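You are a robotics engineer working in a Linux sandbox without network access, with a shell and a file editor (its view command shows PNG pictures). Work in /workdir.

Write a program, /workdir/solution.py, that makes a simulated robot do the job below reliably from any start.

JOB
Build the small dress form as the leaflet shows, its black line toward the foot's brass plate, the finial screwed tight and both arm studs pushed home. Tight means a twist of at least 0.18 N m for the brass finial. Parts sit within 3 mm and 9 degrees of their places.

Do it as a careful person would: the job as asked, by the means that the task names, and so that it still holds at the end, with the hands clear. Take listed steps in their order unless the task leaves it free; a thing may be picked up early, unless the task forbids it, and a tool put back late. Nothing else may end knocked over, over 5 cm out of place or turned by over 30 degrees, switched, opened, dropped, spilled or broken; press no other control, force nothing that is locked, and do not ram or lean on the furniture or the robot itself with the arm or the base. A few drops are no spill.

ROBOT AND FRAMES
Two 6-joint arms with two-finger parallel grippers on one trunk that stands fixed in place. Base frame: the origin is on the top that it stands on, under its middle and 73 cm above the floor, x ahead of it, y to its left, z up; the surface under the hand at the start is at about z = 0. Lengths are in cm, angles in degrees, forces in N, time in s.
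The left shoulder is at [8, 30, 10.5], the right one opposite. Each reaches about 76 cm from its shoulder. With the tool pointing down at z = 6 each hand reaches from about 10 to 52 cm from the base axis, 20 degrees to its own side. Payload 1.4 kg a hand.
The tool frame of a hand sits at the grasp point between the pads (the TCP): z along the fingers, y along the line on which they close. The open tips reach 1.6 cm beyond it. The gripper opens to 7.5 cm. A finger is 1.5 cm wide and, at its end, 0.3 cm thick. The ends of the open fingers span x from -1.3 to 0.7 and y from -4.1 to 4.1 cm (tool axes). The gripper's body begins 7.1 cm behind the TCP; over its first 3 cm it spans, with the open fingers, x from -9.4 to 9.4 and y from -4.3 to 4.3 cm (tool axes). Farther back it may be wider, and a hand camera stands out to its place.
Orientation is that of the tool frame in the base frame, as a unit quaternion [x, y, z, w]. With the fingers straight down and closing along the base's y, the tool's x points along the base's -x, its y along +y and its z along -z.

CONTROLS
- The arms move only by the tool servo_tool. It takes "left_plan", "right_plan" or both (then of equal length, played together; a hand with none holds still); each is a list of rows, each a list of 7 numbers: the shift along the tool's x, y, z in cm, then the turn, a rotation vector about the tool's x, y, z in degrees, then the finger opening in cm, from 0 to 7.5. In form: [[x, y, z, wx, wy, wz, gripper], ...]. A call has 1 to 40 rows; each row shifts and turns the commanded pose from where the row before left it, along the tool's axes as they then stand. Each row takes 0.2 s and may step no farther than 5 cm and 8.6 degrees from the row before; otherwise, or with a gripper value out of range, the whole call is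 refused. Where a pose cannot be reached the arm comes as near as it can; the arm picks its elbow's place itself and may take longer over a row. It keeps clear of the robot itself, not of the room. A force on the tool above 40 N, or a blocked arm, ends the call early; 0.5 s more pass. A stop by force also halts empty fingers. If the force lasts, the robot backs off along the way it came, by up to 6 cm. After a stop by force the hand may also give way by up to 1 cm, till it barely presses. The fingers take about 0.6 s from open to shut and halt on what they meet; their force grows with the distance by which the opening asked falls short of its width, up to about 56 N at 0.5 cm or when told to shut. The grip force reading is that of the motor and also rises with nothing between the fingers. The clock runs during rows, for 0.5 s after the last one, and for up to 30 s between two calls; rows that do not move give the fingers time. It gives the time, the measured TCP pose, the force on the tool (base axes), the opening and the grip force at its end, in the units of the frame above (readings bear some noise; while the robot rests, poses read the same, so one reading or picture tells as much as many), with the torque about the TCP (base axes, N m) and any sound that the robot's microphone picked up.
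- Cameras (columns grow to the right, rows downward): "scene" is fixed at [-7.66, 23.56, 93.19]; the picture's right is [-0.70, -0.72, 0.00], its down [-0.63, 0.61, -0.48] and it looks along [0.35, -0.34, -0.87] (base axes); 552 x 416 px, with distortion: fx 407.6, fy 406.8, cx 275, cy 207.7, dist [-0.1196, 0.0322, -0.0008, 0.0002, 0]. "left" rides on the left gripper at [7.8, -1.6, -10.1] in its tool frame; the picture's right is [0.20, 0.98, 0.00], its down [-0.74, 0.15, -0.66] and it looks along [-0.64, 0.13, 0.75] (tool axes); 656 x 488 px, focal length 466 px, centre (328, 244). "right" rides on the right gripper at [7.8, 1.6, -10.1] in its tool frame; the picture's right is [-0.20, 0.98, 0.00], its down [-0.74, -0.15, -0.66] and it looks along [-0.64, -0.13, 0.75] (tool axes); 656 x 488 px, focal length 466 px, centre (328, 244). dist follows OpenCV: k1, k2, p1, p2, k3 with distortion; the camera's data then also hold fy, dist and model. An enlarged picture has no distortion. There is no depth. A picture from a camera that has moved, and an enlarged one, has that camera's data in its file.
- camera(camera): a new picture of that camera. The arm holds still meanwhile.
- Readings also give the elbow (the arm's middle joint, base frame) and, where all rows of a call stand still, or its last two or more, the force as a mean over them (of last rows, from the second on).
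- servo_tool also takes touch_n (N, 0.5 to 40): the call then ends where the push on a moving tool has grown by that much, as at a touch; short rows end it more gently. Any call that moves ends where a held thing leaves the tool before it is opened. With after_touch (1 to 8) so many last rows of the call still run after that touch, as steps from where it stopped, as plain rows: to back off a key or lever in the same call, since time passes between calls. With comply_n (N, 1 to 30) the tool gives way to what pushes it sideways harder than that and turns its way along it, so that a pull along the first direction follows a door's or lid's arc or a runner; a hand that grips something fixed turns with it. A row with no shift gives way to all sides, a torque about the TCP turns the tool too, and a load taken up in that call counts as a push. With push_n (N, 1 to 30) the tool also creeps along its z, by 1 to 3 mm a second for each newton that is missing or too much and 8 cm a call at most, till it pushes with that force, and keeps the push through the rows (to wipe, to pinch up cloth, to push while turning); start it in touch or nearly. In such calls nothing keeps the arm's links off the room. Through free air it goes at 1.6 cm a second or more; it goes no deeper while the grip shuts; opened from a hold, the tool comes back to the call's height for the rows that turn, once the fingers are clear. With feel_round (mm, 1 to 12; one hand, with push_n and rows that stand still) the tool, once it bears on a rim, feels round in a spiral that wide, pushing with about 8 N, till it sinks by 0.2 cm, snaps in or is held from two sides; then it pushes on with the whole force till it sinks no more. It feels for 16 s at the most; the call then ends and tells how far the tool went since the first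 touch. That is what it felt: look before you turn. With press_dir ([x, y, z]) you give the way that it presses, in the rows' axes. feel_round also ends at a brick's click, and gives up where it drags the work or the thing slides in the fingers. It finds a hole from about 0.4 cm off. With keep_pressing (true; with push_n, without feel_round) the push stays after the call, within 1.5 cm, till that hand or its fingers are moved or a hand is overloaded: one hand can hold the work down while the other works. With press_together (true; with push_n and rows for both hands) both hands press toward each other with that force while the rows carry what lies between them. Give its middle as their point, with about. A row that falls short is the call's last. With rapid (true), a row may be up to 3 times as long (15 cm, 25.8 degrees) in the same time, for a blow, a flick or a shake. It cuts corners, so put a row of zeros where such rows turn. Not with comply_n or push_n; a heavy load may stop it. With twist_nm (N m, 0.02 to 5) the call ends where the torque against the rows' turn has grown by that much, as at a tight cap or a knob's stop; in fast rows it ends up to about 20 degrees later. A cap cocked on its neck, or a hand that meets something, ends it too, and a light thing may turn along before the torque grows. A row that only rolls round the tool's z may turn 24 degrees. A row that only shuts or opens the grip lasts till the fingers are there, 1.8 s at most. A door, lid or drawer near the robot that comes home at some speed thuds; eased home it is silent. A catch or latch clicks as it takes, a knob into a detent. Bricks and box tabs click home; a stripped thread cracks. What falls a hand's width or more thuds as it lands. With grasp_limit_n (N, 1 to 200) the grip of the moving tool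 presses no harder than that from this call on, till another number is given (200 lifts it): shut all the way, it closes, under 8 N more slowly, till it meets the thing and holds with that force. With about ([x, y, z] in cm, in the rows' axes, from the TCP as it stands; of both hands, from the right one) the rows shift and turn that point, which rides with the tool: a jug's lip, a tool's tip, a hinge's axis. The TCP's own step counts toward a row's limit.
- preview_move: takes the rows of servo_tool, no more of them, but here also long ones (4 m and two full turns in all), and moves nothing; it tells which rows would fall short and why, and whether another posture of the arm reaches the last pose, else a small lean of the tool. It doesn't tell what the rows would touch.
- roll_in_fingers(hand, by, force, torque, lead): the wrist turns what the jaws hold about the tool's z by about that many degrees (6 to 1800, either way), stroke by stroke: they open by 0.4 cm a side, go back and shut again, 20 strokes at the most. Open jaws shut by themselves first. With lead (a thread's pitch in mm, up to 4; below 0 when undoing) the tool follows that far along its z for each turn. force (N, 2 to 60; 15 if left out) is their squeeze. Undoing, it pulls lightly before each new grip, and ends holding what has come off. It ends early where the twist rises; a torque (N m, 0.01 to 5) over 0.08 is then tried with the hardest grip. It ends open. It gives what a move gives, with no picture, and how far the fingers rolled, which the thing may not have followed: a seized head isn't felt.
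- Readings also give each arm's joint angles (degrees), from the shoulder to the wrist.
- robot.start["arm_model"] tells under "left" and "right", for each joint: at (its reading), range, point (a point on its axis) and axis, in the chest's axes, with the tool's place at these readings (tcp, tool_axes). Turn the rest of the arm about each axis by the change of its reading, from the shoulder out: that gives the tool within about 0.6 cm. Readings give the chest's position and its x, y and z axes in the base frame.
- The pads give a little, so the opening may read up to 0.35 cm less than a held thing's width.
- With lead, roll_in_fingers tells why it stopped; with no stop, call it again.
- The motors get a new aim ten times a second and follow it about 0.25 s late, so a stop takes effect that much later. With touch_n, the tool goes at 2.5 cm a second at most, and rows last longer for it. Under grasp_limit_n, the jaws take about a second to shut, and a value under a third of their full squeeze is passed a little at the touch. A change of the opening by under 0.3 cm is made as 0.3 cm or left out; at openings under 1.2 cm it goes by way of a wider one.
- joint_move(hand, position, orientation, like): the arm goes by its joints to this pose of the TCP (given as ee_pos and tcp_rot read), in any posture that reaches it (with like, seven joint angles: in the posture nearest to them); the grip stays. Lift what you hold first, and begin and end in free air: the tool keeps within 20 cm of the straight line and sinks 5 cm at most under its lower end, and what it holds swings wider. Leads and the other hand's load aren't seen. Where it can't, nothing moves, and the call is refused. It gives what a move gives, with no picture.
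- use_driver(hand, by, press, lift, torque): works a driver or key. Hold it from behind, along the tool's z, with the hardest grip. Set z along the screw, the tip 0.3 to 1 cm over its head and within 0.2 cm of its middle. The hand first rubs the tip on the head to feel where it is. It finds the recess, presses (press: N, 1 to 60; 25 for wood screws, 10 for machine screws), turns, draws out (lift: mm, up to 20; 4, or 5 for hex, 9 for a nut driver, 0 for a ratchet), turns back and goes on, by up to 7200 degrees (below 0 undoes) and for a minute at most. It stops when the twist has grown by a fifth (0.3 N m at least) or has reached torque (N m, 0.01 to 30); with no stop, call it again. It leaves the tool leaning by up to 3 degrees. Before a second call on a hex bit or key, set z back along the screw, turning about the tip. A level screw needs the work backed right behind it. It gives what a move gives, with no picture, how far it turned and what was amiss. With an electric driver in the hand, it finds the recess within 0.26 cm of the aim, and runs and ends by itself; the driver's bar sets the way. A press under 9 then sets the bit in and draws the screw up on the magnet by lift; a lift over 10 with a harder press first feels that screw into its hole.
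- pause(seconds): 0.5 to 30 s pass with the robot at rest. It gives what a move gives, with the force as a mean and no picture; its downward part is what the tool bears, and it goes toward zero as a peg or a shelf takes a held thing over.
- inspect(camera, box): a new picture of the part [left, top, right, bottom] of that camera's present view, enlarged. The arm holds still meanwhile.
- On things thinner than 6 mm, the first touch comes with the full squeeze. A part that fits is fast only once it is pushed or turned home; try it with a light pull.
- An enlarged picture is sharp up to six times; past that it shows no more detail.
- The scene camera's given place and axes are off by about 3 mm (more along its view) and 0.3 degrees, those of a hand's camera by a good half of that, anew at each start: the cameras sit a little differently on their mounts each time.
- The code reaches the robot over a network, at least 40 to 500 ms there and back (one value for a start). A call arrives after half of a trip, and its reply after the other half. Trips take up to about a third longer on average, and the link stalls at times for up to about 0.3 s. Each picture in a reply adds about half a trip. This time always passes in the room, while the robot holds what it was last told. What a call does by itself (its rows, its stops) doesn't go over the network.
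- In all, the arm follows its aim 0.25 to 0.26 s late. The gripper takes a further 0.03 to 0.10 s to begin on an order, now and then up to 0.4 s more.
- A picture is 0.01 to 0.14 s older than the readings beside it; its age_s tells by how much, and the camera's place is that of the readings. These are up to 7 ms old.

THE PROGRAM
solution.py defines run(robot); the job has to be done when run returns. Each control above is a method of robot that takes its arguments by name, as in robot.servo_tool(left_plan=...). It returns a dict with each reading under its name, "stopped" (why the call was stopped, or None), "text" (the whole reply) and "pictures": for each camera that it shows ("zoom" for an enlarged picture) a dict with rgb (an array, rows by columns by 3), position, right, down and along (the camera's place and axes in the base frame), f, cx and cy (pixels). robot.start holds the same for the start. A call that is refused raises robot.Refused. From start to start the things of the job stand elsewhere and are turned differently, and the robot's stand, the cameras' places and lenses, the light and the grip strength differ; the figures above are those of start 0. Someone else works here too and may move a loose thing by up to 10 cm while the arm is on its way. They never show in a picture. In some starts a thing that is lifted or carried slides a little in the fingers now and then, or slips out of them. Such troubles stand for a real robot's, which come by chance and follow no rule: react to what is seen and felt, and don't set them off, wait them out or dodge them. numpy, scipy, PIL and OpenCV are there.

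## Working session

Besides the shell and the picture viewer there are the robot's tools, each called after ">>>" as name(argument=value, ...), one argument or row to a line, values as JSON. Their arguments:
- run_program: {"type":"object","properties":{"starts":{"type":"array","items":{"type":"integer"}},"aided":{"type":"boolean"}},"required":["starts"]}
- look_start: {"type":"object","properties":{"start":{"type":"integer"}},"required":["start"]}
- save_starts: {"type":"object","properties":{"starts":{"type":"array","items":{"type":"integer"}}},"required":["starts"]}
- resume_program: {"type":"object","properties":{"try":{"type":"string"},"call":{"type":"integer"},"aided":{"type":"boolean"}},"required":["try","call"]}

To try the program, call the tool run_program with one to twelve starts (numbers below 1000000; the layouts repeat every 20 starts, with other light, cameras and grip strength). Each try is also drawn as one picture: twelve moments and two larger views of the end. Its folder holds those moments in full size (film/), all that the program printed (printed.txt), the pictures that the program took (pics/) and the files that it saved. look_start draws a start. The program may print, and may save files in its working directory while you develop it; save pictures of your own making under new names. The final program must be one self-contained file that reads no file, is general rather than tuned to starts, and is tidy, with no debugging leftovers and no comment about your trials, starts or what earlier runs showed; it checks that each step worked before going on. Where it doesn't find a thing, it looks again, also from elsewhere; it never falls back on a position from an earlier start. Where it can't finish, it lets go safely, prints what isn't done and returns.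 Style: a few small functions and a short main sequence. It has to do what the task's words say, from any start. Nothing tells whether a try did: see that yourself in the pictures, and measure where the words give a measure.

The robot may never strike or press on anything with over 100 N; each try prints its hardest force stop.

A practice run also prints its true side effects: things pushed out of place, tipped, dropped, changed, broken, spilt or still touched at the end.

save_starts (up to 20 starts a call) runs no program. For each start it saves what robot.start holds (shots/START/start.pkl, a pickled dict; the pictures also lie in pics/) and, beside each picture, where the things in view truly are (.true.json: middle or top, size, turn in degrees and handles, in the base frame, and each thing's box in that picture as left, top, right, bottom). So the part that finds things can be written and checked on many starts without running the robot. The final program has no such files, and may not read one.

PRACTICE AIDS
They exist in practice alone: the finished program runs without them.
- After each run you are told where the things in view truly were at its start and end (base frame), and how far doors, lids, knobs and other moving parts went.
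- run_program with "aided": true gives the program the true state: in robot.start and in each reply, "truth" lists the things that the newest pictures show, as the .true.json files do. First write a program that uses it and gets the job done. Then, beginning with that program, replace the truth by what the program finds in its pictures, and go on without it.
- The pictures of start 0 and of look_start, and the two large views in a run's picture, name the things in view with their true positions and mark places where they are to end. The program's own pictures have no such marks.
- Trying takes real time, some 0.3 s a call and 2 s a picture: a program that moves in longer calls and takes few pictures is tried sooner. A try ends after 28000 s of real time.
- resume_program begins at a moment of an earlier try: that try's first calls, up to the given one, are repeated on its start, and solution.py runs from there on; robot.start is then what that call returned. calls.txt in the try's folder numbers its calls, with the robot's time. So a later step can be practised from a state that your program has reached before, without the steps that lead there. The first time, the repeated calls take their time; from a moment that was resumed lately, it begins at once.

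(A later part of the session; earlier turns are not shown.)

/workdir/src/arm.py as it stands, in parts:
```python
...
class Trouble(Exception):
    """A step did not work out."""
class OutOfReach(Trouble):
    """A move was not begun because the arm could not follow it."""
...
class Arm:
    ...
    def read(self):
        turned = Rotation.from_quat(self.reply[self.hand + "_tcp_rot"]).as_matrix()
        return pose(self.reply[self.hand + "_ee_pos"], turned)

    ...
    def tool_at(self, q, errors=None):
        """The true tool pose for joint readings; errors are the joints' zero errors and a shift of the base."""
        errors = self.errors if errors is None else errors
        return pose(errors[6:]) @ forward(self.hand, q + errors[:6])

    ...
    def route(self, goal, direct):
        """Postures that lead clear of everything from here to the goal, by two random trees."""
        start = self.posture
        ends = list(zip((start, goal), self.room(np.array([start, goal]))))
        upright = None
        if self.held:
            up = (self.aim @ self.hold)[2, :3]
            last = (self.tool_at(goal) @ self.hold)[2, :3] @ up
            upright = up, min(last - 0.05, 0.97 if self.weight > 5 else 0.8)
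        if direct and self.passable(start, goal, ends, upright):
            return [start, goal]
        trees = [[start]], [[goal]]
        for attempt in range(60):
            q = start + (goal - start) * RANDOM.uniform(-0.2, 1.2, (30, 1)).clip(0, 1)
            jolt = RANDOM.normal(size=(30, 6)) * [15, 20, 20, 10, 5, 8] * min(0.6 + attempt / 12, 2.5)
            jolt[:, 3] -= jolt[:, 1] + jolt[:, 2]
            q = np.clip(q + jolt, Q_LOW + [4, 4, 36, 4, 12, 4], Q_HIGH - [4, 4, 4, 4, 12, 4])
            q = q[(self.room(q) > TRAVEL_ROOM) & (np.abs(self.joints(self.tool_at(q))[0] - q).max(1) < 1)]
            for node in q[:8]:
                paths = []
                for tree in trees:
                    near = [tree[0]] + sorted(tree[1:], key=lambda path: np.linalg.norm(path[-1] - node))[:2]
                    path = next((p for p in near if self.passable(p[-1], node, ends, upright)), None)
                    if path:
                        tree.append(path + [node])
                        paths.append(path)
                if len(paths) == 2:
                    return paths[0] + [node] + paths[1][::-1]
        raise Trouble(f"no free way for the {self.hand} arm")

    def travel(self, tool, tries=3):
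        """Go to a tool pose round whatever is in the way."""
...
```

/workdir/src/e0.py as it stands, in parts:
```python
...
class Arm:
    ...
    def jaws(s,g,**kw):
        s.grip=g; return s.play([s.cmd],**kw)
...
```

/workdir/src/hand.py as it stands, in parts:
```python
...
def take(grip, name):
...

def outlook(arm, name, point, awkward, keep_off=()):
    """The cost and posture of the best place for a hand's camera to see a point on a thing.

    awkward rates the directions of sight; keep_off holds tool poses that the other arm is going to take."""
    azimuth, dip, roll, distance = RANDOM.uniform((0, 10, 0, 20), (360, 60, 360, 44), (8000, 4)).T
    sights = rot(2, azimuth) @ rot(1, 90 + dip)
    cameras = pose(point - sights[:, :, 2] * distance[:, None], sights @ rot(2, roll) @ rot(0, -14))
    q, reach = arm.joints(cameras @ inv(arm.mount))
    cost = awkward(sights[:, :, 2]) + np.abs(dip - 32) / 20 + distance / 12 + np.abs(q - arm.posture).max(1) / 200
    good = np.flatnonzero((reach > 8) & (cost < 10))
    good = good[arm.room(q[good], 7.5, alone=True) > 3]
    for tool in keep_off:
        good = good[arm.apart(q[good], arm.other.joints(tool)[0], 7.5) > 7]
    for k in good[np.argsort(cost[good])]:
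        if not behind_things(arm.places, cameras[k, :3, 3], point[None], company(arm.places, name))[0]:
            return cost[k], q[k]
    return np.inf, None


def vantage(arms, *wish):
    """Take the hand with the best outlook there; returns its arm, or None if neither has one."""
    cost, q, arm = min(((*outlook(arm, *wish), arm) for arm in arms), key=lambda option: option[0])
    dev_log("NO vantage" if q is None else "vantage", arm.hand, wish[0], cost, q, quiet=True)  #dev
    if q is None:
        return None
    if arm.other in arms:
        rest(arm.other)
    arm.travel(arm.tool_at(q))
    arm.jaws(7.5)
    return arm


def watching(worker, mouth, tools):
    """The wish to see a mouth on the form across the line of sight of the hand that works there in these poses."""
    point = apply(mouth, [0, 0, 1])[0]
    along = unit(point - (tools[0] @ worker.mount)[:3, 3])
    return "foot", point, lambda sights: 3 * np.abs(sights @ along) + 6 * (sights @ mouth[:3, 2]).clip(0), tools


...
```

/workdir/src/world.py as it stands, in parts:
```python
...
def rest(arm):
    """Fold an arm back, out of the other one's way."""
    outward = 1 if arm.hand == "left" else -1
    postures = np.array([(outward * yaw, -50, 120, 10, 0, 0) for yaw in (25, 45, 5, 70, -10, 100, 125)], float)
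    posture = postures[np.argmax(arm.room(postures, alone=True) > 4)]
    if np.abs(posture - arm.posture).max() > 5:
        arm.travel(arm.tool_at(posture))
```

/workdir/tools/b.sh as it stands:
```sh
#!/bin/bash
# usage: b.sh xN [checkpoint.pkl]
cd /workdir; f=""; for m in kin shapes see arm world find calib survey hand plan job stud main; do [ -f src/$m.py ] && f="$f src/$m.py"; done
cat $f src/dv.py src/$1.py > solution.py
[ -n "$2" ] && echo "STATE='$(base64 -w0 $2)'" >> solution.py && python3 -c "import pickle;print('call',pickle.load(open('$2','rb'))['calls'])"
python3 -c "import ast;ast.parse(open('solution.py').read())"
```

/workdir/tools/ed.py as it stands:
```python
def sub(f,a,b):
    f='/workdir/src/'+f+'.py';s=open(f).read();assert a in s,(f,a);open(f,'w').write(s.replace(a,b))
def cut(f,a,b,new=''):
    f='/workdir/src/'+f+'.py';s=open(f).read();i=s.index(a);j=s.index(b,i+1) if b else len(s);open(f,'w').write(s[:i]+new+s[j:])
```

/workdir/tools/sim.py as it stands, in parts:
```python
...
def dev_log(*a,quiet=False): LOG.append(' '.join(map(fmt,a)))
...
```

```bash
cd /workdir && cat tools/sim.py && python3 - <<'E'
exec(open('tools/ed.py').read())
sub('arm','raise Trouble(f"no free way for the {self.hand} arm")','raise OutOfReach(f"no free way for the {self.hand} arm")')
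sub('hand','def outlook(arm, name, point, awkward, keep_off=()):','def outlook(arm, name, point, awkward, keep_off=(), cut_off=()):')
sub('hand','''    good = np.flatnonzero((reach > 8) & (cost < 10))
''','''    for posture in cut_off:
        cost[np.abs(q - posture)[:, :3].max(1) < 25] = np.inf
    good = np.flatnonzero((reach > 8) & (cost < 10))
''')
sub('hand','''keep_off holds tool poses that the other arm is going to take."""''','''keep_off holds tool poses that the other arm is going to take,
    cut_off postures to which there is no way."""''')
cut('hand','def vantage(arms','def watching(','''def vantage(arms, *wish):
    """Take the hand with the best outlook there; returns its arm, or None if neither has one."""
    cut_off = []
    while len(cut_off) < 4:
        cost, q, arm = min(((*outlook(arm, *wish, cut_off=cut_off), arm) for arm in arms), key=lambda option: option[0])
        dev_log("NO vantage" if q is None else "vantage", arm.hand, wish[0], cost, q, quiet=True)  #dev
        if q is None:
            break
        if arm.other in arms:
            rest(arm.other)
        with suppress(OutOfReach):
            arm.travel(arm.tool_at(q))
            arm.jaws(7.5)
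            return arm
        cut_off.append(q)


''')
E
tools/b.sh x0; cat /tmp/a.txt /tmp/b.txt | cut -c1-200
```

```text
exec(open('/workdir/tools/off.py').read())
os.makedirs('/tmp/simwd',exist_ok=True)
class Kin:
    class Refused(Exception): pass
    def __init__(s):
        s.T={h:forward(h,np.array([25 if h=='left' else -25,-50,120,10,0,0.])) for h in BASE};s.w=dict(left=7.5,right=7.5);s.t=0;s.start=s.reply();s.cell=None
    def reply(s):
        r=dict(stopped=None,text='',t=round(s.t))
        for h,T in s.T.items(): r.update({h+'_ee_pos':T[:3,3],h+'_tcp_rot':Rotation.from_matrix(T[:3,:3]).as_quat(),h+'_grip_width':s.w[h]})
        return r
    def preview_move(s,**k): return dict(text='every row is in reach')
    def servo_tool(s,**k):
        for h in BASE:
            for r in k.get(h+'_plan',[]): s.T[h]=s.T[h]@pose(r[:3],turn(r[3:6]));s.t+=.2;s.w[h]=r[6] or (s.w[h] if getattr(s.cell,h).held else s.w[h]-2.3)
        s.t+=1;return s.reply()
    def joint_move(s,**k): return s.reply()
def locate(arm,name): pass
def check_hold(arm): pass
def dev_preview(*a): pass
LOG=[]
def dev_log(*a,quiet=False): LOG.append(' '.join(map(fmt,a)))
def simcell(T):
    c=Cell.__new__(Cell);c.robot=Kin();c.robot.cell=c;c.places=dict(T)
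    if 'holder' in T: c.places.update({n:T['holder']@a for n,a in RACKED.items()})
    c.left,c.right=c.arms=[Arm(c.robot,h,c.places) for h in('left','right')];c.left.other,c.right.other=c.right,c.left
    for a in c.arms: a.mount=mount0(a.hand)
    c.top=cv2.convexHull(np.array([p[:2,3] for p in T.values()]+[b[:2] for b in BASE.values()],'f4'));return c
def dev_reply(a): pass
def line_up(arm,name,mouth): return mouth
def checkpoint(c,tag): pass
def simck(path,s=5):
    st=pickle.load(open(path,'rb'));c=simcell(layout(s));c.places.clear();c.places.update(st['cell'].pop('places'));c.__dict__.update(st['cell'])
    for a,d in zip(c.arms,st['arms']): a.__dict__.update(d);c.robot.T[a.hand]=a.command;a.reply=st['reply']
    return c
class FV: eye=np.zeros(3)
def locate(arm,name):
    v=FV();v.eye=(arm.tool@arm.mount)[:3,3];return v
def line_vote(view,name,place): return 1 if place is SIMC[-1].places[name] else -1
SIMC=[];_sc=simcell
def simcell(T): SIMC.append(_sc(T));return SIMC[-1]
def line_up(arm,mouth): return mouth
def locate(arm,name,spread=None):
    v=FV();v.eye=(arm.tool@arm.mount)[:3,3];return v
def triangulate(*a): return np.eye(4)
def tie(*a): pass
def fit(views,mesh,guesses,*a,**k): return Fit(guesses[0]@up(-.4*(mesh in(MESHES['stud 1'],MESHES['stud 2']))),.8,1)
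def dev_fit(*a): pass
def true_studs(c): pass
def keep_track(c): pass
def survey(c): pass
Arm.look=lambda a:None
LEAN=[0]
def lean_of(c):
    for a in c.arms: stand_aside(a,c.scene.eye,apply(c.places['foot'],[(0,0,27),(0,0,1)]))
    LEAN[0]+=1;return np.array([LEAN[0]%2,0,0.])
_rp=Kin.reply
def _reply(s):
    r=_rp(s);s.n=getattr(s,'n',0)+1
    for h in BASE:
        r[h+'_moment']=[0,0,.5];r[h+'_contact_force']=np.zeros(3)
        a=getattr(getattr(s,'cell',None),h,None)
        if a and a.held in STUDS and abs((a.aim@a.hold)[2,3]-21.08)>.9 and abs((a.aim@a.hold)[2,3]-21.08)<1.1: r[h+'_ee_pos']=r[h+'_ee_pos']-[0,0,(a.aim@a.hold)[2,3]-21.08]
    return r
Kin.reply=_reply
def simrun(s):
    c=simcell(layout(s));c.holes=None;j=json.load(open(f'/workdir/shots/{s}/pics/000_scene.json'));c.scene=View(dict(pickle.load(open(f'/workdir/shots/{s}/start.pkl','rb'))['pictures']['scene']),c.blocked);LOG.clear();T=[]
    for title,step in STEPS.items():
        t=time.time()
        for k in range(3):
            try:
                if k: recover(c,Trouble())
                step[0](c,*step[1:]);break
            except Trouble as e:
                import traceback;print('  ',s,title,'FAIL',e,[f.name for f in traceback.extract_tb(e.__traceback__)[1:]])
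        else: break
        T.append(round(time.time()-t))
    print(s,[l for l in LOG if l.startswith(('site','NO','drag','pin'))],'moves',' '.join(l.split()[1] for l in LOG if l.startswith('move')),'t',round(c.robot.t),'cpu',T[1:2],sum(T));return c
del STEPS['find the parts']
Arm.bent=lambda a,q,f:forward(a.hand,q)
_do=draw_out
def draw_out(grip,name):
    if name in STUDS:
        close_on(grip,name);a=grip.arm;ax=(a.tool@a.hold)[:3,2];pin_holder(a.other,[a.aim,pose(3*ax)@a.aim]);a.go((pose(3*ax*[1,1,0])@a.aim,0,3));unpin(a.other)
    else: _do(grip,name)
def both_views(arm): return None,None
def bare_hole(v,h): return None
def look_over(c,n): return pitch_of(c.places[n])
_sc2=simcell
def simcell(T):
    c=_sc2(T);c.fallen=set();c.twists=[];return c
0 ['site 6.85 [26. -2.] -78.00', 'pin inf 0', 'pin inf 0'] moves hem stem foot hem waist rib bust shoulder stud stud t 1623 cpu [3] 178
   11 push stud 1 home FAIL no free way for the left arm ['fit_stud', 'start_stud', 'vantage', 'travel', 'route']
   11 push stud 1 home FAIL no free way for the left arm ['fit_stud', 'start_stud', 'vantage', 'travel', 'route']
   11 push stud 1 home FAIL no free way for the left arm ['fit_stud', 'start_stud', 'vantage', 'travel', 'route']
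11 ['site 6.62 [20.  0.] -72.00', 'pin 3.16 32'] moves neck finial foot hip waist rib finial t 1114 cpu [2] 220
```

>>> run_program(
  starts=[40,41,42,43,44,45,46,47,48,49,50,51],
  aided=true,
)

```text
start 40: the program ran to its end; ended at 4079 s after 3017 calls; force stops 0; side effects: none; picture: runs/045_start40/film.png
truly, at the start (base frame, cm): black foot middle [30.9, -14.8, 1.7], turned -86.0 degrees; column middle [44.6, -30.4, 13.5], turned -88.0 degrees; turned stem middle [32.9, 1.0, 1.9], turned -143.0 degrees; hem plate middle [18.3, 0.6, 0.4], turned 5.0 degrees; hip section middle [43.9, -0.6, 1.8], turned -45.0 degrees; waist section middle [49.5, -47.7, 1.6], turned 113.0 degrees; rib section middle [15.9, -17.2, 1.0], turned 27.0 degrees; bust section middle [12.7, 15.7, 1.3], turned -77.0 degrees; shoulder section middle [28.2, 21.3, 1.7], turned -120.0 degrees; neck section middle [47.9, -18.8, 0.9], turned 86.0 degrees; neck plate middle [34.4, -46.6, 0.4], turned -144.0 degrees; arm stud middle [37.7, -28.7, 4.0], turned 92.0 degrees; brass finial middle [64.4, -28.1, 1.4], turned 100.0 degrees; dress form leaflet middle [62.0, -1.0, 13.3], turned -93.0 degrees; parts holder middle [41.6, -30.5, 2.5], turned -88.0 degrees
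truly, at the end (base frame, cm): black foot middle [22.0, 0.5, 1.7], turned -58.0 degrees; hem plate middle [21.9, 0.5, 8.0], turned 123.0 degrees; hip section middle [22.1, 0.6, 10.2], turned -57.0 degrees; waist section middle [22.0, 0.6, 13.5], turned -57.0 degrees; rib section middle [21.8, 0.4, 16.1], turned -57.0 degrees; bust section middle [21.6, 0.3, 18.4], turned -57.0 degrees; shoulder section middle [21.8, 0.4, 21.4], turned -57.0 degrees; neck section middle [21.9, 0.5, 24.0], turned 159.0 degrees; neck plate middle [21.9, 0.5, 25.2], turned -112.0 degrees; arm stud middle [19.9, 3.7, 21.1], turned -147.0 degrees; arm stud middle [24.0, -2.7, 21.0], turned 32.0 degrees; brass finial middle [22.0, 0.5, 27.0], turned 94.0 degrees; parts holder middle [42.1, -30.4, 2.5], turned -90.0 degrees
TROUBLE 1 170 340.10 the right hand's camera does not make out the things on the table < survey calibrate
TROUBLE 2 343 651.40 the right hand's camera does not make out the things on the table < survey calibrate
TROUBLE 3 496 924.20 the right hand's camera does not make out the things on the table < survey calibrate
TROUBLE 4 667 1171.70 the right hand's camera does not make out the things on the table < survey calibrate
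TROUBLE 5 1070 1754.50 the hem plate is not where it was < thread fetch bring take check_hold
found again hem plate [ 25.19 -32.06   0.  ] 0.00
TROUBLE 6 1905 2837.40 the finial does not take the thread < start_finial
The dress form is built.

start 41: the program ran to its end; ended at 3644 s after 2462 calls; force stops 0; side effects: fm arm0 on the floor; picture: runs/045_start41/film.png
truly, at the start (base frame, cm): black foot middle [23.5, -0.2, 1.7], turned 37.0 degrees; column middle [36.8, -18.4, 13.5], turned -94.0 degrees; turned stem middle [18.8, -41.2, 1.9], turned 47.0 degrees; hem plate middle [25.4, 28.4, 0.4], turned -61.0 degrees; hip section middle [39.5, 23.0, 1.8], turned 55.0 degrees; waist section middle [40.6, -46.6, 1.6], turned -55.0 degrees; rib section middle [38.4, -2.7, 1.0], turned -101.0 degrees; bust section middle [24.9, 40.4, 1.3], turned -142.0 degrees; shoulder section middle [44.8, 7.7, 1.7], turned -112.0 degrees; neck section middle [30.3, -33.5, 0.9], turned -107.0 degrees; neck plate middle [64.5, -34.4, 0.4], turned -150.0 degrees; arm stud middle [30.1, -16.1, 4.0], turned 86.0 degrees; brass finial middle [17.9, -20.4, 1.4], turned 10.0 degrees; parts holder middle [33.8, -18.2, 2.5], turned -94.0 degrees; dress form leaflet middle [64.0, -4.1, 13.3], turned -89.0 degrees
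truly, at the end (base frame, cm): black foot middle [19.9, 0.2, 1.7], turned 77.0 degrees; column middle [19.9, 0.2, 14.1], turned -102.0 degrees; turned stem middle [19.9, 0.3, 5.7], turned 151.0 degrees; hem plate middle [19.9, 0.2, 8.0], turned -100.0 degrees; hip section middle [19.7, 0.2, 10.2], turned 77.0 degrees; waist section middle [19.8, 0.2, 13.6], turned 77.0 degrees; rib section middle [20.1, 0.2, 16.2], turned 77.0 degrees; bust section middle [20.3, 0.1, 18.4], turned 77.0 degrees; shoulder section middle [20.0, 0.2, 21.4], turned 77.0 degrees; neck section middle [19.9, 0.3, 24.0], turned -76.0 degrees; neck plate middle [19.9, 0.3, 25.2], turned -69.0 degrees; arm stud middle [19.0, -3.5, 21.1], turned 179.0 degrees; brass finial middle [19.9, 0.2, 27.0], turned 7.0 degrees; parts holder middle [13.9, 15.1, 2.5], turned -25.0 degrees
TROUBLE 1 1203 1843.00 the finial does not take the thread < start_finial
   ! left 1862.90 ['stopped in row 4 (left hand): the held thing left the tool; the commanded pose is now the measured one']
TROUBLE 2 1220 1864.00 left arm: stopped in row 4 (left hand): the held thing left the tool; the commanded pose is now the measured one < recover put_aside set_down go play
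found again finial [30.74  3.24  0.  ] 0.00
TROUBLE 3 2109 2968.30 the holder is not where it was < fit_stud start_stud fetch take draw_out locate
   ! left 3001.30 ['heard: thud, thud']
found again holder [13.57 14.64  0.  ] 0.00
TROUBLE 4 2181 3086.60 the stud 2 is not where it was < fit_stud start_stud sight_hole both_views triangulate
TROUBLE 5 2308 3342.40 cannot find the stud 2 < recover find_again
TROUBLE 6 2320 3352.90 the stud 2 is not where it was < stand_up look_over
TROUBLE 7 2444 3610.60 cannot find the stud 2 < recover find_again
TROUBLE 8 2458 3640.10 the stud 2 is not where it was < stand_up look_over

start 42: the program ran to its end; ended at 2904 s after 2223 calls; force stops 0; side effects: none; picture: runs/045_start42/film.png
truly, at the start (base frame, cm): black foot middle [34.3, -14.5, 1.7], turned -91.0 degrees; column middle [46.5, -36.8, 13.5], turned -109.0 degrees; turned stem middle [23.0, -18.7, 1.9], turned -11.0 degrees; hem plate middle [21.3, 5.2, 0.4], turned -163.0 degrees; hip section middle [47.5, 20.8, 1.8], turned 103.0 degrees; waist section middle [11.0, -48.3, 1.6], turned 57.0 degrees; rib section middle [21.0, -4.6, 1.0], turned -20.0 degrees; bust section middle [31.3, 13.1, 1.3], turned 84.0 degrees; neck section middle [32.4, -50.8, 0.9], turned 29.0 degrees; neck plate middle [23.1, -28.4, 0.4], turned 140.0 degrees; arm stud middle [40.7, -32.8, 4.0], turned 71.0 degrees; arm stud middle [39.5, -36.4, 4.0], turned 71.0 degrees; brass finial middle [43.5, -47.2, 1.4], turned -173.0 degrees; parts holder middle [43.7, -35.8, 2.5], turned -109.0 degrees; dress form leaflet middle [63.6, -15.7, 13.3], turned -91.0 degrees
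truly, at the end (base frame, cm): black foot middle [34.4, -5.0, 1.7], turned -115.0 degrees; turned stem middle [34.3, -5.0, 5.7], turned -8.0 degrees; hem plate middle [34.3, -4.9, 8.0], turned -114.0 degrees; hip section middle [34.4, -5.0, 10.2], turned -114.0 degrees; waist section middle [34.2, -4.9, 13.5], turned -114.0 degrees; rib section middle [33.9, -4.7, 16.1], turned -114.0 degrees; bust section middle [33.6, -4.6, 18.4], turned -114.0 degrees; shoulder section middle [33.8, -4.7, 21.4], turned -114.0 degrees; neck section middle [33.9, -4.8, 24.0], turned 46.0 degrees; neck plate middle [33.9, -4.7, 25.2], turned -146.0 degrees; arm stud middle [35.5, -1.3, 21.0], turned 156.0 degrees; arm stud middle [32.4, -8.3, 21.0], turned 148.0 degrees; brass finial middle [33.8, -4.7, 27.0], turned 141.0 degrees; parts holder middle [44.2, -35.9, 2.5], turned -107.0 degrees
TROUBLE 1 216 413.30 the foot is not where it was < set_column join line_up triangulate
found again foot [34.35 -4.28  0.  ] 0.00
TROUBLE 2 1993 2644.60 the stud 2 is not where it was < fit_stud start_stud fetch take close_on locate
found again stud 2 [21.06 -1.38  1.03] 90.00
The dress form is built.

start 43: the program ran to its end; ended at 3631 s after 2425 calls; force stops 0; side effects: none; picture: runs/045_start43/film.png
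truly, at the start (base frame, cm): black foot middle [36.0, 11.1, 1.7], turned -177.0 degrees; column middle [46.7, -5.7, 13.5], turned -88.0 degrees; turned stem middle [10.0, -1.5, 1.9], turned 114.0 degrees; hem plate middle [15.6, 21.6, 0.4], turned -102.0 degrees; hip section middle [27.5, 43.6, 1.8], turned 77.0 degrees; waist section middle [40.1, -20.1, 1.6], turned -34.0 degrees; rib section middle [41.7, 26.4, 1.0], turned 43.0 degrees; bust section middle [13.0, 43.5, 1.3], turned -98.0 degrees; shoulder section middle [42.4, 50.9, 1.7], turned -34.0 degrees; neck section middle [46.1, 11.9, 0.9], turned 178.0 degrees; neck plate middle [15.9, 3.2, 0.4], turned -87.0 degrees; arm stud middle [39.8, -4.1, 4.0], turned 92.0 degrees; arm stud middle [40.0, -7.8, 4.0], turned 92.0 degrees; brass finial middle [34.0, -3.7, 1.4], turned 16.0 degrees; dress form leaflet middle [62.5, 21.1, 13.3], turned -94.0 degrees; parts holder middle [43.7, -5.8, 2.5], turned -88.0 degrees
truly, at the end (base frame, cm): black foot middle [23.8, 2.9, 1.7], turned -95.0 degrees; turned stem middle [23.7, 2.9, 5.7], turned 69.0 degrees; hem plate middle [23.8, 2.9, 8.0], turned -94.0 degrees; hip section middle [24.0, 2.9, 10.2], turned -91.0 degrees; waist section middle [23.8, 2.9, 13.6], turned -93.0 degrees; rib section middle [23.6, 2.9, 16.2], turned -93.0 degrees; bust section middle [23.4, 2.9, 18.4], turned -93.0 degrees; shoulder section middle [23.6, 2.9, 21.4], turned -94.0 degrees; neck section middle [23.8, 2.9, 24.0], turned 174.0 degrees; neck plate middle [23.9, 2.9, 25.2], turned 71.0 degrees; arm stud middle [42.6, -4.6, 3.9], turned 150.0 degrees; arm stud middle [23.5, -0.9, 21.1], turned -7.0 degrees; brass finial middle [23.8, 2.9, 27.0], turned -41.0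 degrees; parts holder middle [46.0, -7.3, 2.5], turned -99.0 degrees
TROUBLE 1 1209 1963.70 the finial does not take the thread < start_finial
TROUBLE 2 2187 3329.70 the stud 1 does not come out of the holder < fit_stud start_stud fetch take draw_out
TROUBLE 3 2391 3585.90 no way to take the stud 2 < fit_stud start_stud fetch bring next_move
TROUBLE 4 2397 3594.30 no way to take the stud 2 < fit_stud start_stud fetch bring next_move
TROUBLE 5 2403 3601.80 no way to take the stud 2 < fit_stud start_stud fetch bring next_move
TROUBLE 6 2409 3609.20 no way to take the stud 2 < fit_stud start_stud fetch bring next_move
TROUBLE 7 2415 3616.90 no way to take the stud 2 < fit_stud start_stud fetch bring next_move
TROUBLE 8 2421 3624.40 no way to take the stud 2 < fit_stud start_stud fetch bring next_move

start 44: the program ran to its end; ended at 4068 s after 2576 calls; force stops 0; side effects: none; picture: runs/045_start44/film.png
truly, at the start (base frame, cm): black foot middle [32.3, -12.3, 1.7], turned 0.0 degrees; column middle [40.6, -32.2, 13.5], turned -104.0 degrees; turned stem middle [23.6, -38.2, 1.9], turned 118.0 degrees; hem plate middle [14.4, -2.0, 0.4], turned -63.0 degrees; hip section middle [46.9, 5.4, 1.8], turned 61.0 degrees; waist section middle [43.5, -47.4, 1.6], turned -129.0 degrees; rib section middle [47.0, -11.5, 1.0], turned 152.0 degrees; bust section middle [27.8, 2.1, 1.3], turned 160.0 degrees; shoulder section middle [35.5, 11.7, 1.7], turned -5.0 degrees; neck section middle [58.6, -45.5, 0.9], turned 167.0 degrees; neck plate middle [12.8, -37.0, 0.4], turned -8.0 degrees; arm stud middle [34.4, -28.7, 4.0], turned 76.0 degrees; arm stud middle [33.5, -32.4, 4.0], turned 76.0 degrees; brass finial middle [51.7, -32.1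, 1.4], turned -81.0 degrees; parts holder middle [37.6, -31.5, 2.5], turned -104.0 degrees; dress form leaflet middle [64.4, -7.7, 13.3], turned -90.0 degrees
truly, at the end (base frame, cm): black foot middle [28.1, 1.0, 1.7], turned -77.0 degrees; column middle [28.1, 1.0, 14.1], turned -77.0 degrees; turned stem middle [28.1, 1.0, 5.7], turned -144.0 degrees; hem plate middle [28.1, 1.0, 8.0], turned -77.0 degrees; hip section middle [28.3, 1.1, 10.2], turned -79.0 degrees; waist section middle [28.1, 1.1, 13.6], turned -78.0 degrees; rib section middle [27.9, 1.0, 16.2], turned -78.0 degrees; bust section middle [27.7, 1.0, 18.4], turned -77.0 degrees; shoulder section middle [27.9, 1.0, 21.4], turned -78.0 degrees; neck section middle [28.1, 1.1, 24.0], turned -132.0 degrees; neck plate middle [28.1, 1.1, 25.2], turned -6.0 degrees; arm stud middle [35.0, -29.0, 4.0], turned 127.0 degrees; arm stud middle [29.1, -3.8, 21.0], turned 15.0 degrees; brass finial middle [28.1, 1.0, 27.0], turned -31.0 degrees; parts holder middle [38.3, -31.6, 2.5], turned -103.0 degrees; dress form leaflet middle [64.4, -7.7, 13.3], turned -90.0 degrees
TROUBLE 1 180 369.80 the right hand's camera does not make out the things on the table < survey calibrate
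TROUBLE 2 364 752.30 the right hand's camera does not make out the things on the table < survey calibrate
TROUBLE 3 548 1092.20 the right hand's camera does not make out the things on the table < survey calibrate
TROUBLE 4 2288 3467.60 the stud 1 is not where it was < fit_stud press_studs face_hole sight_stud
TROUBLE 5 2422 3767.80 cannot find the stud 1 < recover find_again
TROUBLE 6 2433 3779.70 the stud 1 is not where it was < fit_stud start_stud fetch take close_on locate
TROUBLE 7 2561 4053.70 cannot find the stud 1 < recover find_again
TROUBLE 8 2572 4065.80 the stud 1 is not where it was < fit_stud start_stud fetch take close_on locate

start 45: the program ran to its end; ended at 2748 s after 2018 calls; force stops 0; side effects: none; picture: runs/045_start45/film.png
truly, at the start (base frame, cm): black foot middle [24.7, 0.1, 1.7], turned 162.0 degrees; column middle [36.3, -17.1, 13.5], turned -80.0 degrees; turned stem middle [29.0, -31.7, 1.9], turned -159.0 degrees; hem plate middle [32.5, 20.7, 0.4], turned 53.0 degrees; hip section middle [47.5, 38.6, 1.8], turned -56.0 degrees; waist section middle [43.4, -29.4, 1.6], turned -1.0 degrees; rib section middle [16.2, 14.5, 1.0], turned 43.0 degrees; bust section middle [44.4, 25.3, 1.3], turned -170.0 degrees; shoulder section middle [23.8, 35.7, 1.7], turned 167.0 degrees; neck section middle [10.3, -0.6, 0.9], turned 43.0 degrees; neck plate middle [25.9, -41.4, 0.4], turned 64.0 degrees; arm stud middle [29.2, -16.4, 4.0], turned 99.0 degrees; brass finial middle [39.6, -39.4, 1.4], turned 172.0 degrees; parts holder middle [33.3, -17.6, 2.5], turned -80.0 degrees; dress form leaflet middle [63.1, 1.9, 13.3], turned -93.0 degrees
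truly, at the end (base frame, cm): black foot middle [24.6, -1.8, 1.7], turned 105.0 degrees; hem plate middle [24.7, -1.6, 8.0], turned -75.0 degrees; hip section middle [24.5, -1.5, 10.2], turned 105.0 degrees; waist section middle [24.8, -1.3, 13.6], turned 102.0 degrees; rib section middle [25.0, -1.2, 16.2], turned 103.0 degrees; bust section middle [25.3, -1.0, 18.4], turned 103.0 degrees; shoulder section middle [25.1, -0.9, 21.4], turned 103.0 degrees; neck section middle [25.0, -0.9, 24.0], turned 7.0 degrees; neck plate middle [25.0, -0.8, 25.2], turned -155.0 degrees; arm stud middle [29.6, -16.8, 4.0], turned 173.0 degrees; brass finial middle [25.1, -0.8, 27.0], turned -175.0 degrees
TROUBLE 1 151 315.80 the foot is not where it was < place_foot bring take check_hold
found again foot [20.1   3.82  0.  ] 0.00
   ! right 2086.20 ['heard: thud']
TROUBLE 2 1704 2123.00 the stud 1 is not where it was < fit_stud press_studs face_hole sight_stud
TROUBLE 3 1833 2391.90 cannot find the stud 1 < recover find_again
TROUBLE 4 1844 2402.20 the stud 1 is not where it was < fit_stud start_stud fetch take close_on locate
TROUBLE 5 1961 2660.50 cannot find the stud 1 < recover find_again
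TROUBLE 6 1972 2671.30 the stud 1 is not where it was < fit_stud start_stud fetch take close_on locate
found again stud 1 [ 31.13 -10.38   1.03] 90.00
TROUBLE 7 2010 2736.60 no way to take the stud 1 < fit_stud start_stud fetch bring next_move
Stopped: no way to take the stud 1. Not done: push stud 1 home, push stud 2 home, stand the form upright.

start 46: the program ran to its end; ended at 2344 s after 2108 calls; force stops 0; side effects: none; picture: runs/045_start46/film.png
truly, at the start (base frame, cm): black foot middle [33.3, 13.4, 1.7], turned -73.0 degrees; column middle [32.0, -12.0, 13.5], turned -90.0 degrees; turned stem middle [35.8, 0.0, 1.9], turned 169.0 degrees; hem plate middle [10.8, 11.1, 0.4], turned -137.0 degrees; hip section middle [51.5, 43.2, 1.8], turned 142.0 degrees; waist section middle [14.2, -14.1, 1.6], turned 105.0 degrees; rib section middle [47.7, 13.3, 1.0], turned -12.0 degrees; bust section middle [18.0, 22.6, 1.3], turned -52.0 degrees; shoulder section middle [28.3, 36.4, 1.7], turned -163.0 degrees; neck section middle [41.8, -17.4, 0.9], turned -55.0 degrees; neck plate middle [33.2, -31.9, 0.4], turned 100.0 degrees; arm stud middle [25.1, -10.1, 4.0], turned 90.0 degrees; arm stud middle [25.2, -13.9, 4.0], turned 90.0 degrees; brass finial middle [41.4, -2.7, 1.4], turned 65.0 degrees; parts holder middle [29.0, -12.0, 2.5], turned -90.0 degrees; dress form leaflet middle [63.5, 10.7, 13.3], turned -91.0 degrees
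truly, at the end (base frame, cm): black foot middle [23.7, 1.1, 1.7], turned -109.0 degrees; column middle [23.7, 1.1, 14.1], turned -109.0 degrees; turned stem middle [23.8, 1.1, 5.7], turned 168.0 degrees; hem plate middle [23.7, 1.1, 8.0], turned -108.0 degrees; hip section middle [23.9, 1.1, 10.2], turned -108.0 degrees; waist section middle [23.8, 1.1, 13.5], turned -111.0 degrees; rib section middle [23.5, 1.2, 16.1], turned -109.0 degrees; bust section middle [23.3, 1.2, 18.4], turned -109.0 degrees; shoulder section middle [23.5, 1.1, 21.4], turned -109.0 degrees; neck section middle [23.7, 1.1, 24.0], turned -27.0 degrees; neck plate middle [23.7, 1.1, 25.2], turned 126.0 degrees; arm stud middle [24.9, 4.7, 21.0], turned 161.0 degrees; arm stud middle [22.4, -2.5, 21.1], turned 172.0 degrees; brass finial middle [23.7, 1.1, 27.0], turned 5.0 degrees
TROUBLE 1 1831 2088.20 the stud 2 is not where it was < fit_stud start_stud fetch bring set_down locate
found again stud 2 [56.85 39.77  1.03] 90.00
The dress form is built.

start 47: the program ran to its end; ended at 2635 s after 2320 calls; force stops 0; side effects: none; picture: runs/045_start47/film.png
truly, at the start (base frame, cm): black foot middle [35.1, 9.3, 1.7], turned 178.0 degrees; column middle [42.1, -4.9, 13.5], turned -85.0 degrees; turned stem middle [33.4, 29.1, 1.9], turned -134.0 degrees; hem plate middle [4.2, 15.2, 0.4], turned 164.0 degrees; hip section middle [22.2, 18.7, 1.8], turned -98.0 degrees; waist section middle [19.0, -29.3, 1.6], turned 149.0 degrees; rib section middle [23.4, -1.2, 1.0], turned -87.0 degrees; bust section middle [24.7, 40.5, 1.3], turned 33.0 degrees; shoulder section middle [35.9, 37.7, 1.7], turned 48.0 degrees; neck section middle [33.3, -17.8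, 0.9], turned 18.0 degrees; neck plate middle [26.2, -11.6, 0.4], turned -130.0 degrees; arm stud middle [35.2, -3.7, 4.0], turned 95.0 degrees; arm stud middle [35.5, -7.4, 4.0], turned 95.0 degrees; brass finial middle [49.6, -18.7, 1.4], turned 76.0 degrees; parts holder middle [39.1, -5.2, 2.5], turned -85.0 degrees; dress form leaflet middle [59.1, 9.4, 13.3], turned -91.0 degrees
truly, at the end (base frame, cm): black foot middle [20.0, 0.1, 1.7], turned -97.0 degrees; turned stem middle [20.0, 0.1, 5.7], turned -166.0 degrees; hem plate middle [20.0, 0.1, 8.0], turned 83.0 degrees; hip section middle [20.2, 0.1, 10.1], turned -97.0 degrees; waist section middle [20.1, 0.2, 13.5], turned -98.0 degrees; rib section middle [19.8, 0.2, 16.1], turned -98.0 degrees; bust section middle [19.6, 0.2, 18.4], turned -98.0 degrees; shoulder section middle [19.9, 0.2, 21.4], turned -98.0 degrees; neck section middle [20.0, 0.1, 24.0], turned 2.0 degrees; neck plate middle [20.0, 0.1, 25.2], turned -175.0 degrees; arm stud middle [20.5, 3.9, 21.0], turned 172.0 degrees; arm stud middle [19.5, -3.6, 21.0], turned -2.0 degrees; brass finial middle [20.0, 0.1, 27.0], turned -46.0 degrees
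TROUBLE 1 824 1108.90 the bust is not where it was < thread fetch bring take check_hold
found again bust [20.69 47.48  0.  ] 0.00
The dress form is built.

start 48: the program ran to its end; ended at 3285 s after 1919 calls; force stops 0; side effects: none; picture: runs/045_start48/film.png
truly, at the start (base frame, cm): black foot middle [33.1, -7.3, 1.7], turned -172.0 degrees; column middle [44.6, -33.4, 13.5], turned -107.0 degrees; turned stem middle [55.2, -42.0, 1.9], turned -67.0 degrees; hem plate middle [47.8, 21.7, 0.4], turned -115.0 degrees; hip section middle [35.3, 27.5, 1.8], turned 89.0 degrees; waist section middle [22.8, -49.6, 1.6], turned 20.0 degrees; rib section middle [16.5, -4.2, 1.0], turned 124.0 degrees; bust section middle [13.9, 17.3, 1.3], turned -91.0 degrees; shoulder section middle [32.4, 14.9, 1.7], turned 107.0 degrees; neck section middle [39.1, -20.1, 0.9], turned -27.0 degrees; neck plate middle [44.5, -52.2, 0.4], turned -15.0 degrees; arm stud middle [38.6, -29.6, 4.0], turned 73.0 degrees; arm stud middle [37.5, -33.2, 4.0], turned 73.0 degrees; brass finial middle [64.6, -39.9, 1.4], turned -178.0 degrees; parts holder middle [41.7, -32.5, 2.5], turned -107.0 degrees; dress form leaflet middle [63.6, -12.7, 13.3], turned -91.0 degrees
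truly, at the end (base frame, cm): black foot middle [29.2, -2.1, 1.7], turned 103.0 degrees; column middle [29.1, -2.1, 14.1], turned -78.0 degrees; turned stem middle [29.1, -2.2, 5.7], turned -40.0 degrees; hem plate middle [29.2, -2.2, 8.0], turned 100.0 degrees; hip section middle [28.9, -2.2, 10.2], turned 102.0 degrees; waist section middle [29.1, -2.2, 13.6], turned 101.0 degrees; rib section middle [29.3, -2.1, 16.2], turned 103.0 degrees; bust section middle [29.6, -2.1, 18.5], turned 103.0 degrees; shoulder section middle [29.3, -2.1, 21.5], turned 103.0 degrees; neck section middle [29.1, -2.1, 24.0], turned 27.0 degrees; neck plate middle [29.2, -2.1, 25.3], turned 29.0 degrees; arm stud middle [39.5, -29.7, 4.0], turned 91.0 degrees; arm stud middle [38.4, -33.2, 4.0], turned 34.0 degrees; brass finial middle [33.7, -14.0, 1.4], turned -148.0 degrees; parts holder middle [42.6, -32.6, 2.5], turned -107.0 degrees
TROUBLE 1 1036 1829.70 the finial does not take the thread < start_finial
TROUBLE 2 1204 2109.50 the finial does not take the thread < start_finial
TROUBLE 3 1382 2403.50 the finial does not take the thread < start_finial
TROUBLE 4 1546 2673.00 the finial does not take the thread < start_finial
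TROUBLE 5 1720 2959.90 the finial does not take the thread < start_finial
TROUBLE 6 1894 3244.30 the finial does not take the thread < start_finial
Stopped: the finial does not take the thread. Not done: start the finial, tighten the finial, push stud 1 home, push stud 2 home, stand the form upright.

start 49: the program ran to its end; ended at 1182 s after 597 calls; force stops 1, the hardest at 46 N; side effects: none; picture: runs/045_start49/film.png
truly, at the start (base frame, cm): black foot middle [38.6, -11.9, 1.7], turned 95.0 degrees; column middle [38.0, -32.6, 13.5], turned -107.0 degrees; turned stem middle [17.8, -52.0, 1.9], turned -29.0 degrees; hem plate middle [14.6, -7.2, 0.4], turned 65.0 degrees; hip section middle [49.6, 21.6, 1.8], turned 100.0 degrees; waist section middle [42.0, -50.7, 1.6], turned -144.0 degrees; rib section middle [9.5, 7.8, 1.0], turned -59.0 degrees; shoulder section middle [37.3, 26.3, 1.7], turned -42.0 degrees; neck section middle [19.2, -23.8, 0.9], turned 145.0 degrees; neck plate middle [16.4, -38.1, 0.4], turned -73.0 degrees; arm stud middle [32.0, -28.8, 4.0], turned 73.0 degrees; brass finial middle [29.4, -47.5, 1.4], turned -146.0 degrees; parts holder middle [35.1, -31.7, 2.5], turned -107.0 degrees
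truly, at the end (base frame, cm): black foot middle [42.4, -15.6, 1.7], turned 94.0 degrees; column middle [38.0, -32.6, 13.5], turned -107.0 degrees; turned stem middle [17.8, -52.0, 1.9], turned -29.0 degrees; hem plate middle [14.6, -7.2, 0.4], turned 65.0 degrees; hip section middle [49.6, 21.6, 1.8], turned 100.0 degrees; waist section middle [42.0, -50.7, 1.6], turned -144.0 degrees; bust section middle [37.5, 13.8, 1.3], turned 167.0 degrees; shoulder section middle [37.3, 26.3, 1.7], turned -42.0 degrees; neck section middle [19.2, -23.8, 0.9], turned 145.0 degrees; neck plate middle [16.4, -38.1, 0.4], turned -73.0 degrees; arm stud middle [32.0, -28.8, 4.0], turned 73.0 degrees; brass finial middle [29.4, -47.5, 1.4], turned -146.0 degrees; parts holder middle [35.1, -31.7, 2.5], turned -107.0 degrees
TROUBLE 1 91 200.40 the left hand's camera does not make out the things on the table < survey calibrate
TROUBLE 2 185 389.20 the left hand's camera does not make out the things on the table < survey calibrate
TROUBLE 3 279 576.40 the left hand's camera does not make out the things on the table < survey calibrate
   ! left 687.70 ['stopped in row 8 (left hand): the force on the tool passed its limit at 46 N (the readings are from after the stop); the commanded pose is now the m
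TROUBLE 4 337 688.80 left arm: stopped in row 8 (left hand): the force on the tool passed its limit at 46 N (the readings are from after the stop); the commanded pose is now the measured one < survey calibrate travel play
TROUBLE 5 443 916.50 the right hand's camera does not make out the things on the table < survey calibrate
TROUBLE 6 589 1171.80 the right hand's camera does not make out the things on the table < survey calibrate
Stopped: the right hand's camera does not make out the things on the table. Not done: find the parts, place the foot, set the column, thread the stem, thread the hem plate, thread the hip, thread the waist, thread the rib, thread the bust, thread the shoulder, thread the neck, thread the neck plate, start the finial, tighten the finial, push stud 1 home, push stud 2 home, stand the form upright.

start 50: the program ran to its end; ended at 3570 s after 2803 calls; force stops 0; side effects: none; picture: runs/045_start50/film.png
truly, at the start (base frame, cm): black foot middle [44.3, 10.8, 1.7], turned -153.0 degrees; column middle [29.0, -5.0, 13.5], turned -135.0 degrees; turned stem middle [8.6, 4.7, 1.9], turned -72.0 degrees; hem plate middle [33.1, 23.3, 0.4], turned 47.0 degrees; hip section middle [42.4, 33.3, 1.8], turned -53.0 degrees; waist section middle [17.8, -11.5, 1.6], turned 42.0 degrees; rib section middle [24.8, 13.7, 1.0], turned -18.0 degrees; bust section middle [30.1, 51.4, 1.3], turned -95.0 degrees; shoulder section middle [60.3, 21.2, 1.7], turned -22.0 degrees; neck section middle [39.0, -2.6, 0.9], turned 108.0 degrees; neck plate middle [16.3, 1.2, 0.4], turned -1.0 degrees; arm stud middle [22.9, -1.5, 4.0], turned 45.0 degrees; brass finial middle [31.7, -21.3, 1.4], turned -42.0 degrees; parts holder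 middle [26.9, -2.8, 2.5], turned -135.0 degrees; dress form leaflet middle [58.9, -3.6, 13.3], turned -136.0 degrees
truly, at the end (base frame, cm): black foot middle [31.2, 12.4, 1.7], turned 120.0 degrees; shoulder section middle [31.3, 12.5, 21.4], turned 122.0 degrees; neck section middle [31.2, 12.4, 24.0], turned 73.0 degrees; neck plate middle [31.2, 12.4, 25.2], turned 15.0 degrees; brass finial middle [31.2, 12.4, 27.0], turned 158.0 degrees; parts holder middle [26.9, -2.0, 2.5], turned -135.0 degrees; dress form leaflet middle [58.9, -3.6, 13.3], turned -136.0 degrees
TROUBLE 1 113 251.30 the left hand's camera does not make out the things on the table < survey calibrate
TROUBLE 2 499 871.30 the stem is not where it was < thread fetch take close_on locate
found again stem [ 6.51 12.9   0.  ] 0.00
TROUBLE 3 1324 1856.40 the neck plate is not where it was < thread join line_up both_views triangulate
TROUBLE 4 1568 2157.70 the finial does not take the thread < start_finial
   ! left 2175.50 ['stopped in row 4 (left hand): the held thing left the tool; the commanded pose is now the measured one']
TROUBLE 5 1585 2176.40 left arm: stopped in row 4 (left hand): the held thing left the tool; the commanded pose is now the measured one < recover put_aside set_down go play
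found again finial [44.13 17.4   1.27] 88.00
   ! right 2293.30 ['stopped in row 9 (right hand): the held thing left the tool; the commanded pose is now the measured one']
TROUBLE 6 1676 2293.30 right arm: stopped in row 9 (right hand): the held thing left the tool; the commanded pose is now the measured one < stand_up bring take go play
found again finial [17.61 22.04  1.27] 88.00
TROUBLE 7 2673 3359.80 the stud 2 is not where it was < fit_stud start_stud fetch bring set_down locate
TROUBLE 8 2799 3568.70 cannot find the stud 2 < recover find_again

start 51: the program ran to its end; ended at 1291 s after 736 calls; force stops 0; side effects: none; picture: runs/045_start51/film.png
truly, at the start (base frame, cm): black foot middle [36.5, 17.0, 1.7], turned -89.0 degrees; column middle [47.1, -5.1, 13.5], turned -98.0 degrees; hem plate middle [22.4, 17.3, 0.4], turned 108.0 degrees; hip section middle [49.2, 52.7, 1.8], turned -162.0 degrees; waist section middle [48.0, -21.8, 1.6], turned 171.0 degrees; rib section middle [19.9, 35.6, 1.0], turned 61.0 degrees; bust section middle [33.9, 40.2, 1.3], turned -23.0 degrees; shoulder section middle [46.1, 41.7, 1.7], turned 97.0 degrees; neck section middle [23.5, -13.2, 0.9], turned 89.0 degrees; neck plate middle [25.9, -3.4, 0.4], turned -57.0 degrees; arm stud middle [40.6, -2.2, 4.0], turned 82.0 degrees; arm stud middle [40.1, -5.9, 4.0], turned 82.0 degrees; brass finial middle [23.7, 6.9, 1.4], turned -129.0 degrees; dress form leaflet middle [62.6, 19.4, 13.3], turned -90.0 degrees; parts holder middle [44.1, -4.6, 2.5], turned -98.0 degrees
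truly, at the end (base frame, cm): black foot middle [36.5, 17.0, 1.7], turned -89.0 degrees; column middle [47.1, -5.1, 13.5], turned -98.0 degrees; turned stem middle [26.7, -25.4, 1.9], turned -101.0 degrees; hem plate middle [22.4, 17.3, 0.4], turned 108.0 degrees; hip section middle [49.2, 52.7, 1.8], turned -162.0 degrees; rib section middle [19.9, 35.6, 1.0], turned 61.0 degrees; bust section middle [33.9, 40.2, 1.3], turned -23.0 degrees; shoulder section middle [46.1, 41.7, 1.7], turned 97.0 degrees; neck plate middle [25.9, -3.4, 0.4], turned -57.0 degrees; arm stud middle [40.6, -2.2, 4.0], turned 82.0 degrees; arm stud middle [40.1, -5.9, 4.0], turned 82.0 degrees; brass finial middle [23.7, 6.9, 1.4], turned -129.0 degrees
TROUBLE 1 136 270.70 the left hand's camera does not make out the things on the table < survey calibrate
TROUBLE 2 251 502.60 the left hand's camera does not make out the things on the table < survey calibrate
TROUBLE 3 411 802.70 the right hand's camera does not make out the things on the table < survey calibrate
TROUBLE 4 557 1041.60 the right hand's camera does not make out the things on the table < survey calibrate
TROUBLE 5 563 1045.40 cannot find the leaflet < survey
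TROUBLE 6 728 1282.50 the right hand's camera does not make out the things on the table < survey calibrate
Stopped: the right hand's camera does not make out the things on the table. Not done: find the parts, place the foot, set the column, thread the stem, thread the hem plate, thread the hip, thread the waist, thread the rib, thread the bust, thread the shoulder, thread the neck, thread the neck plate, start the finial, tighten the finial, push stud 1 home, push stud 2 home, stand the form upright.
```

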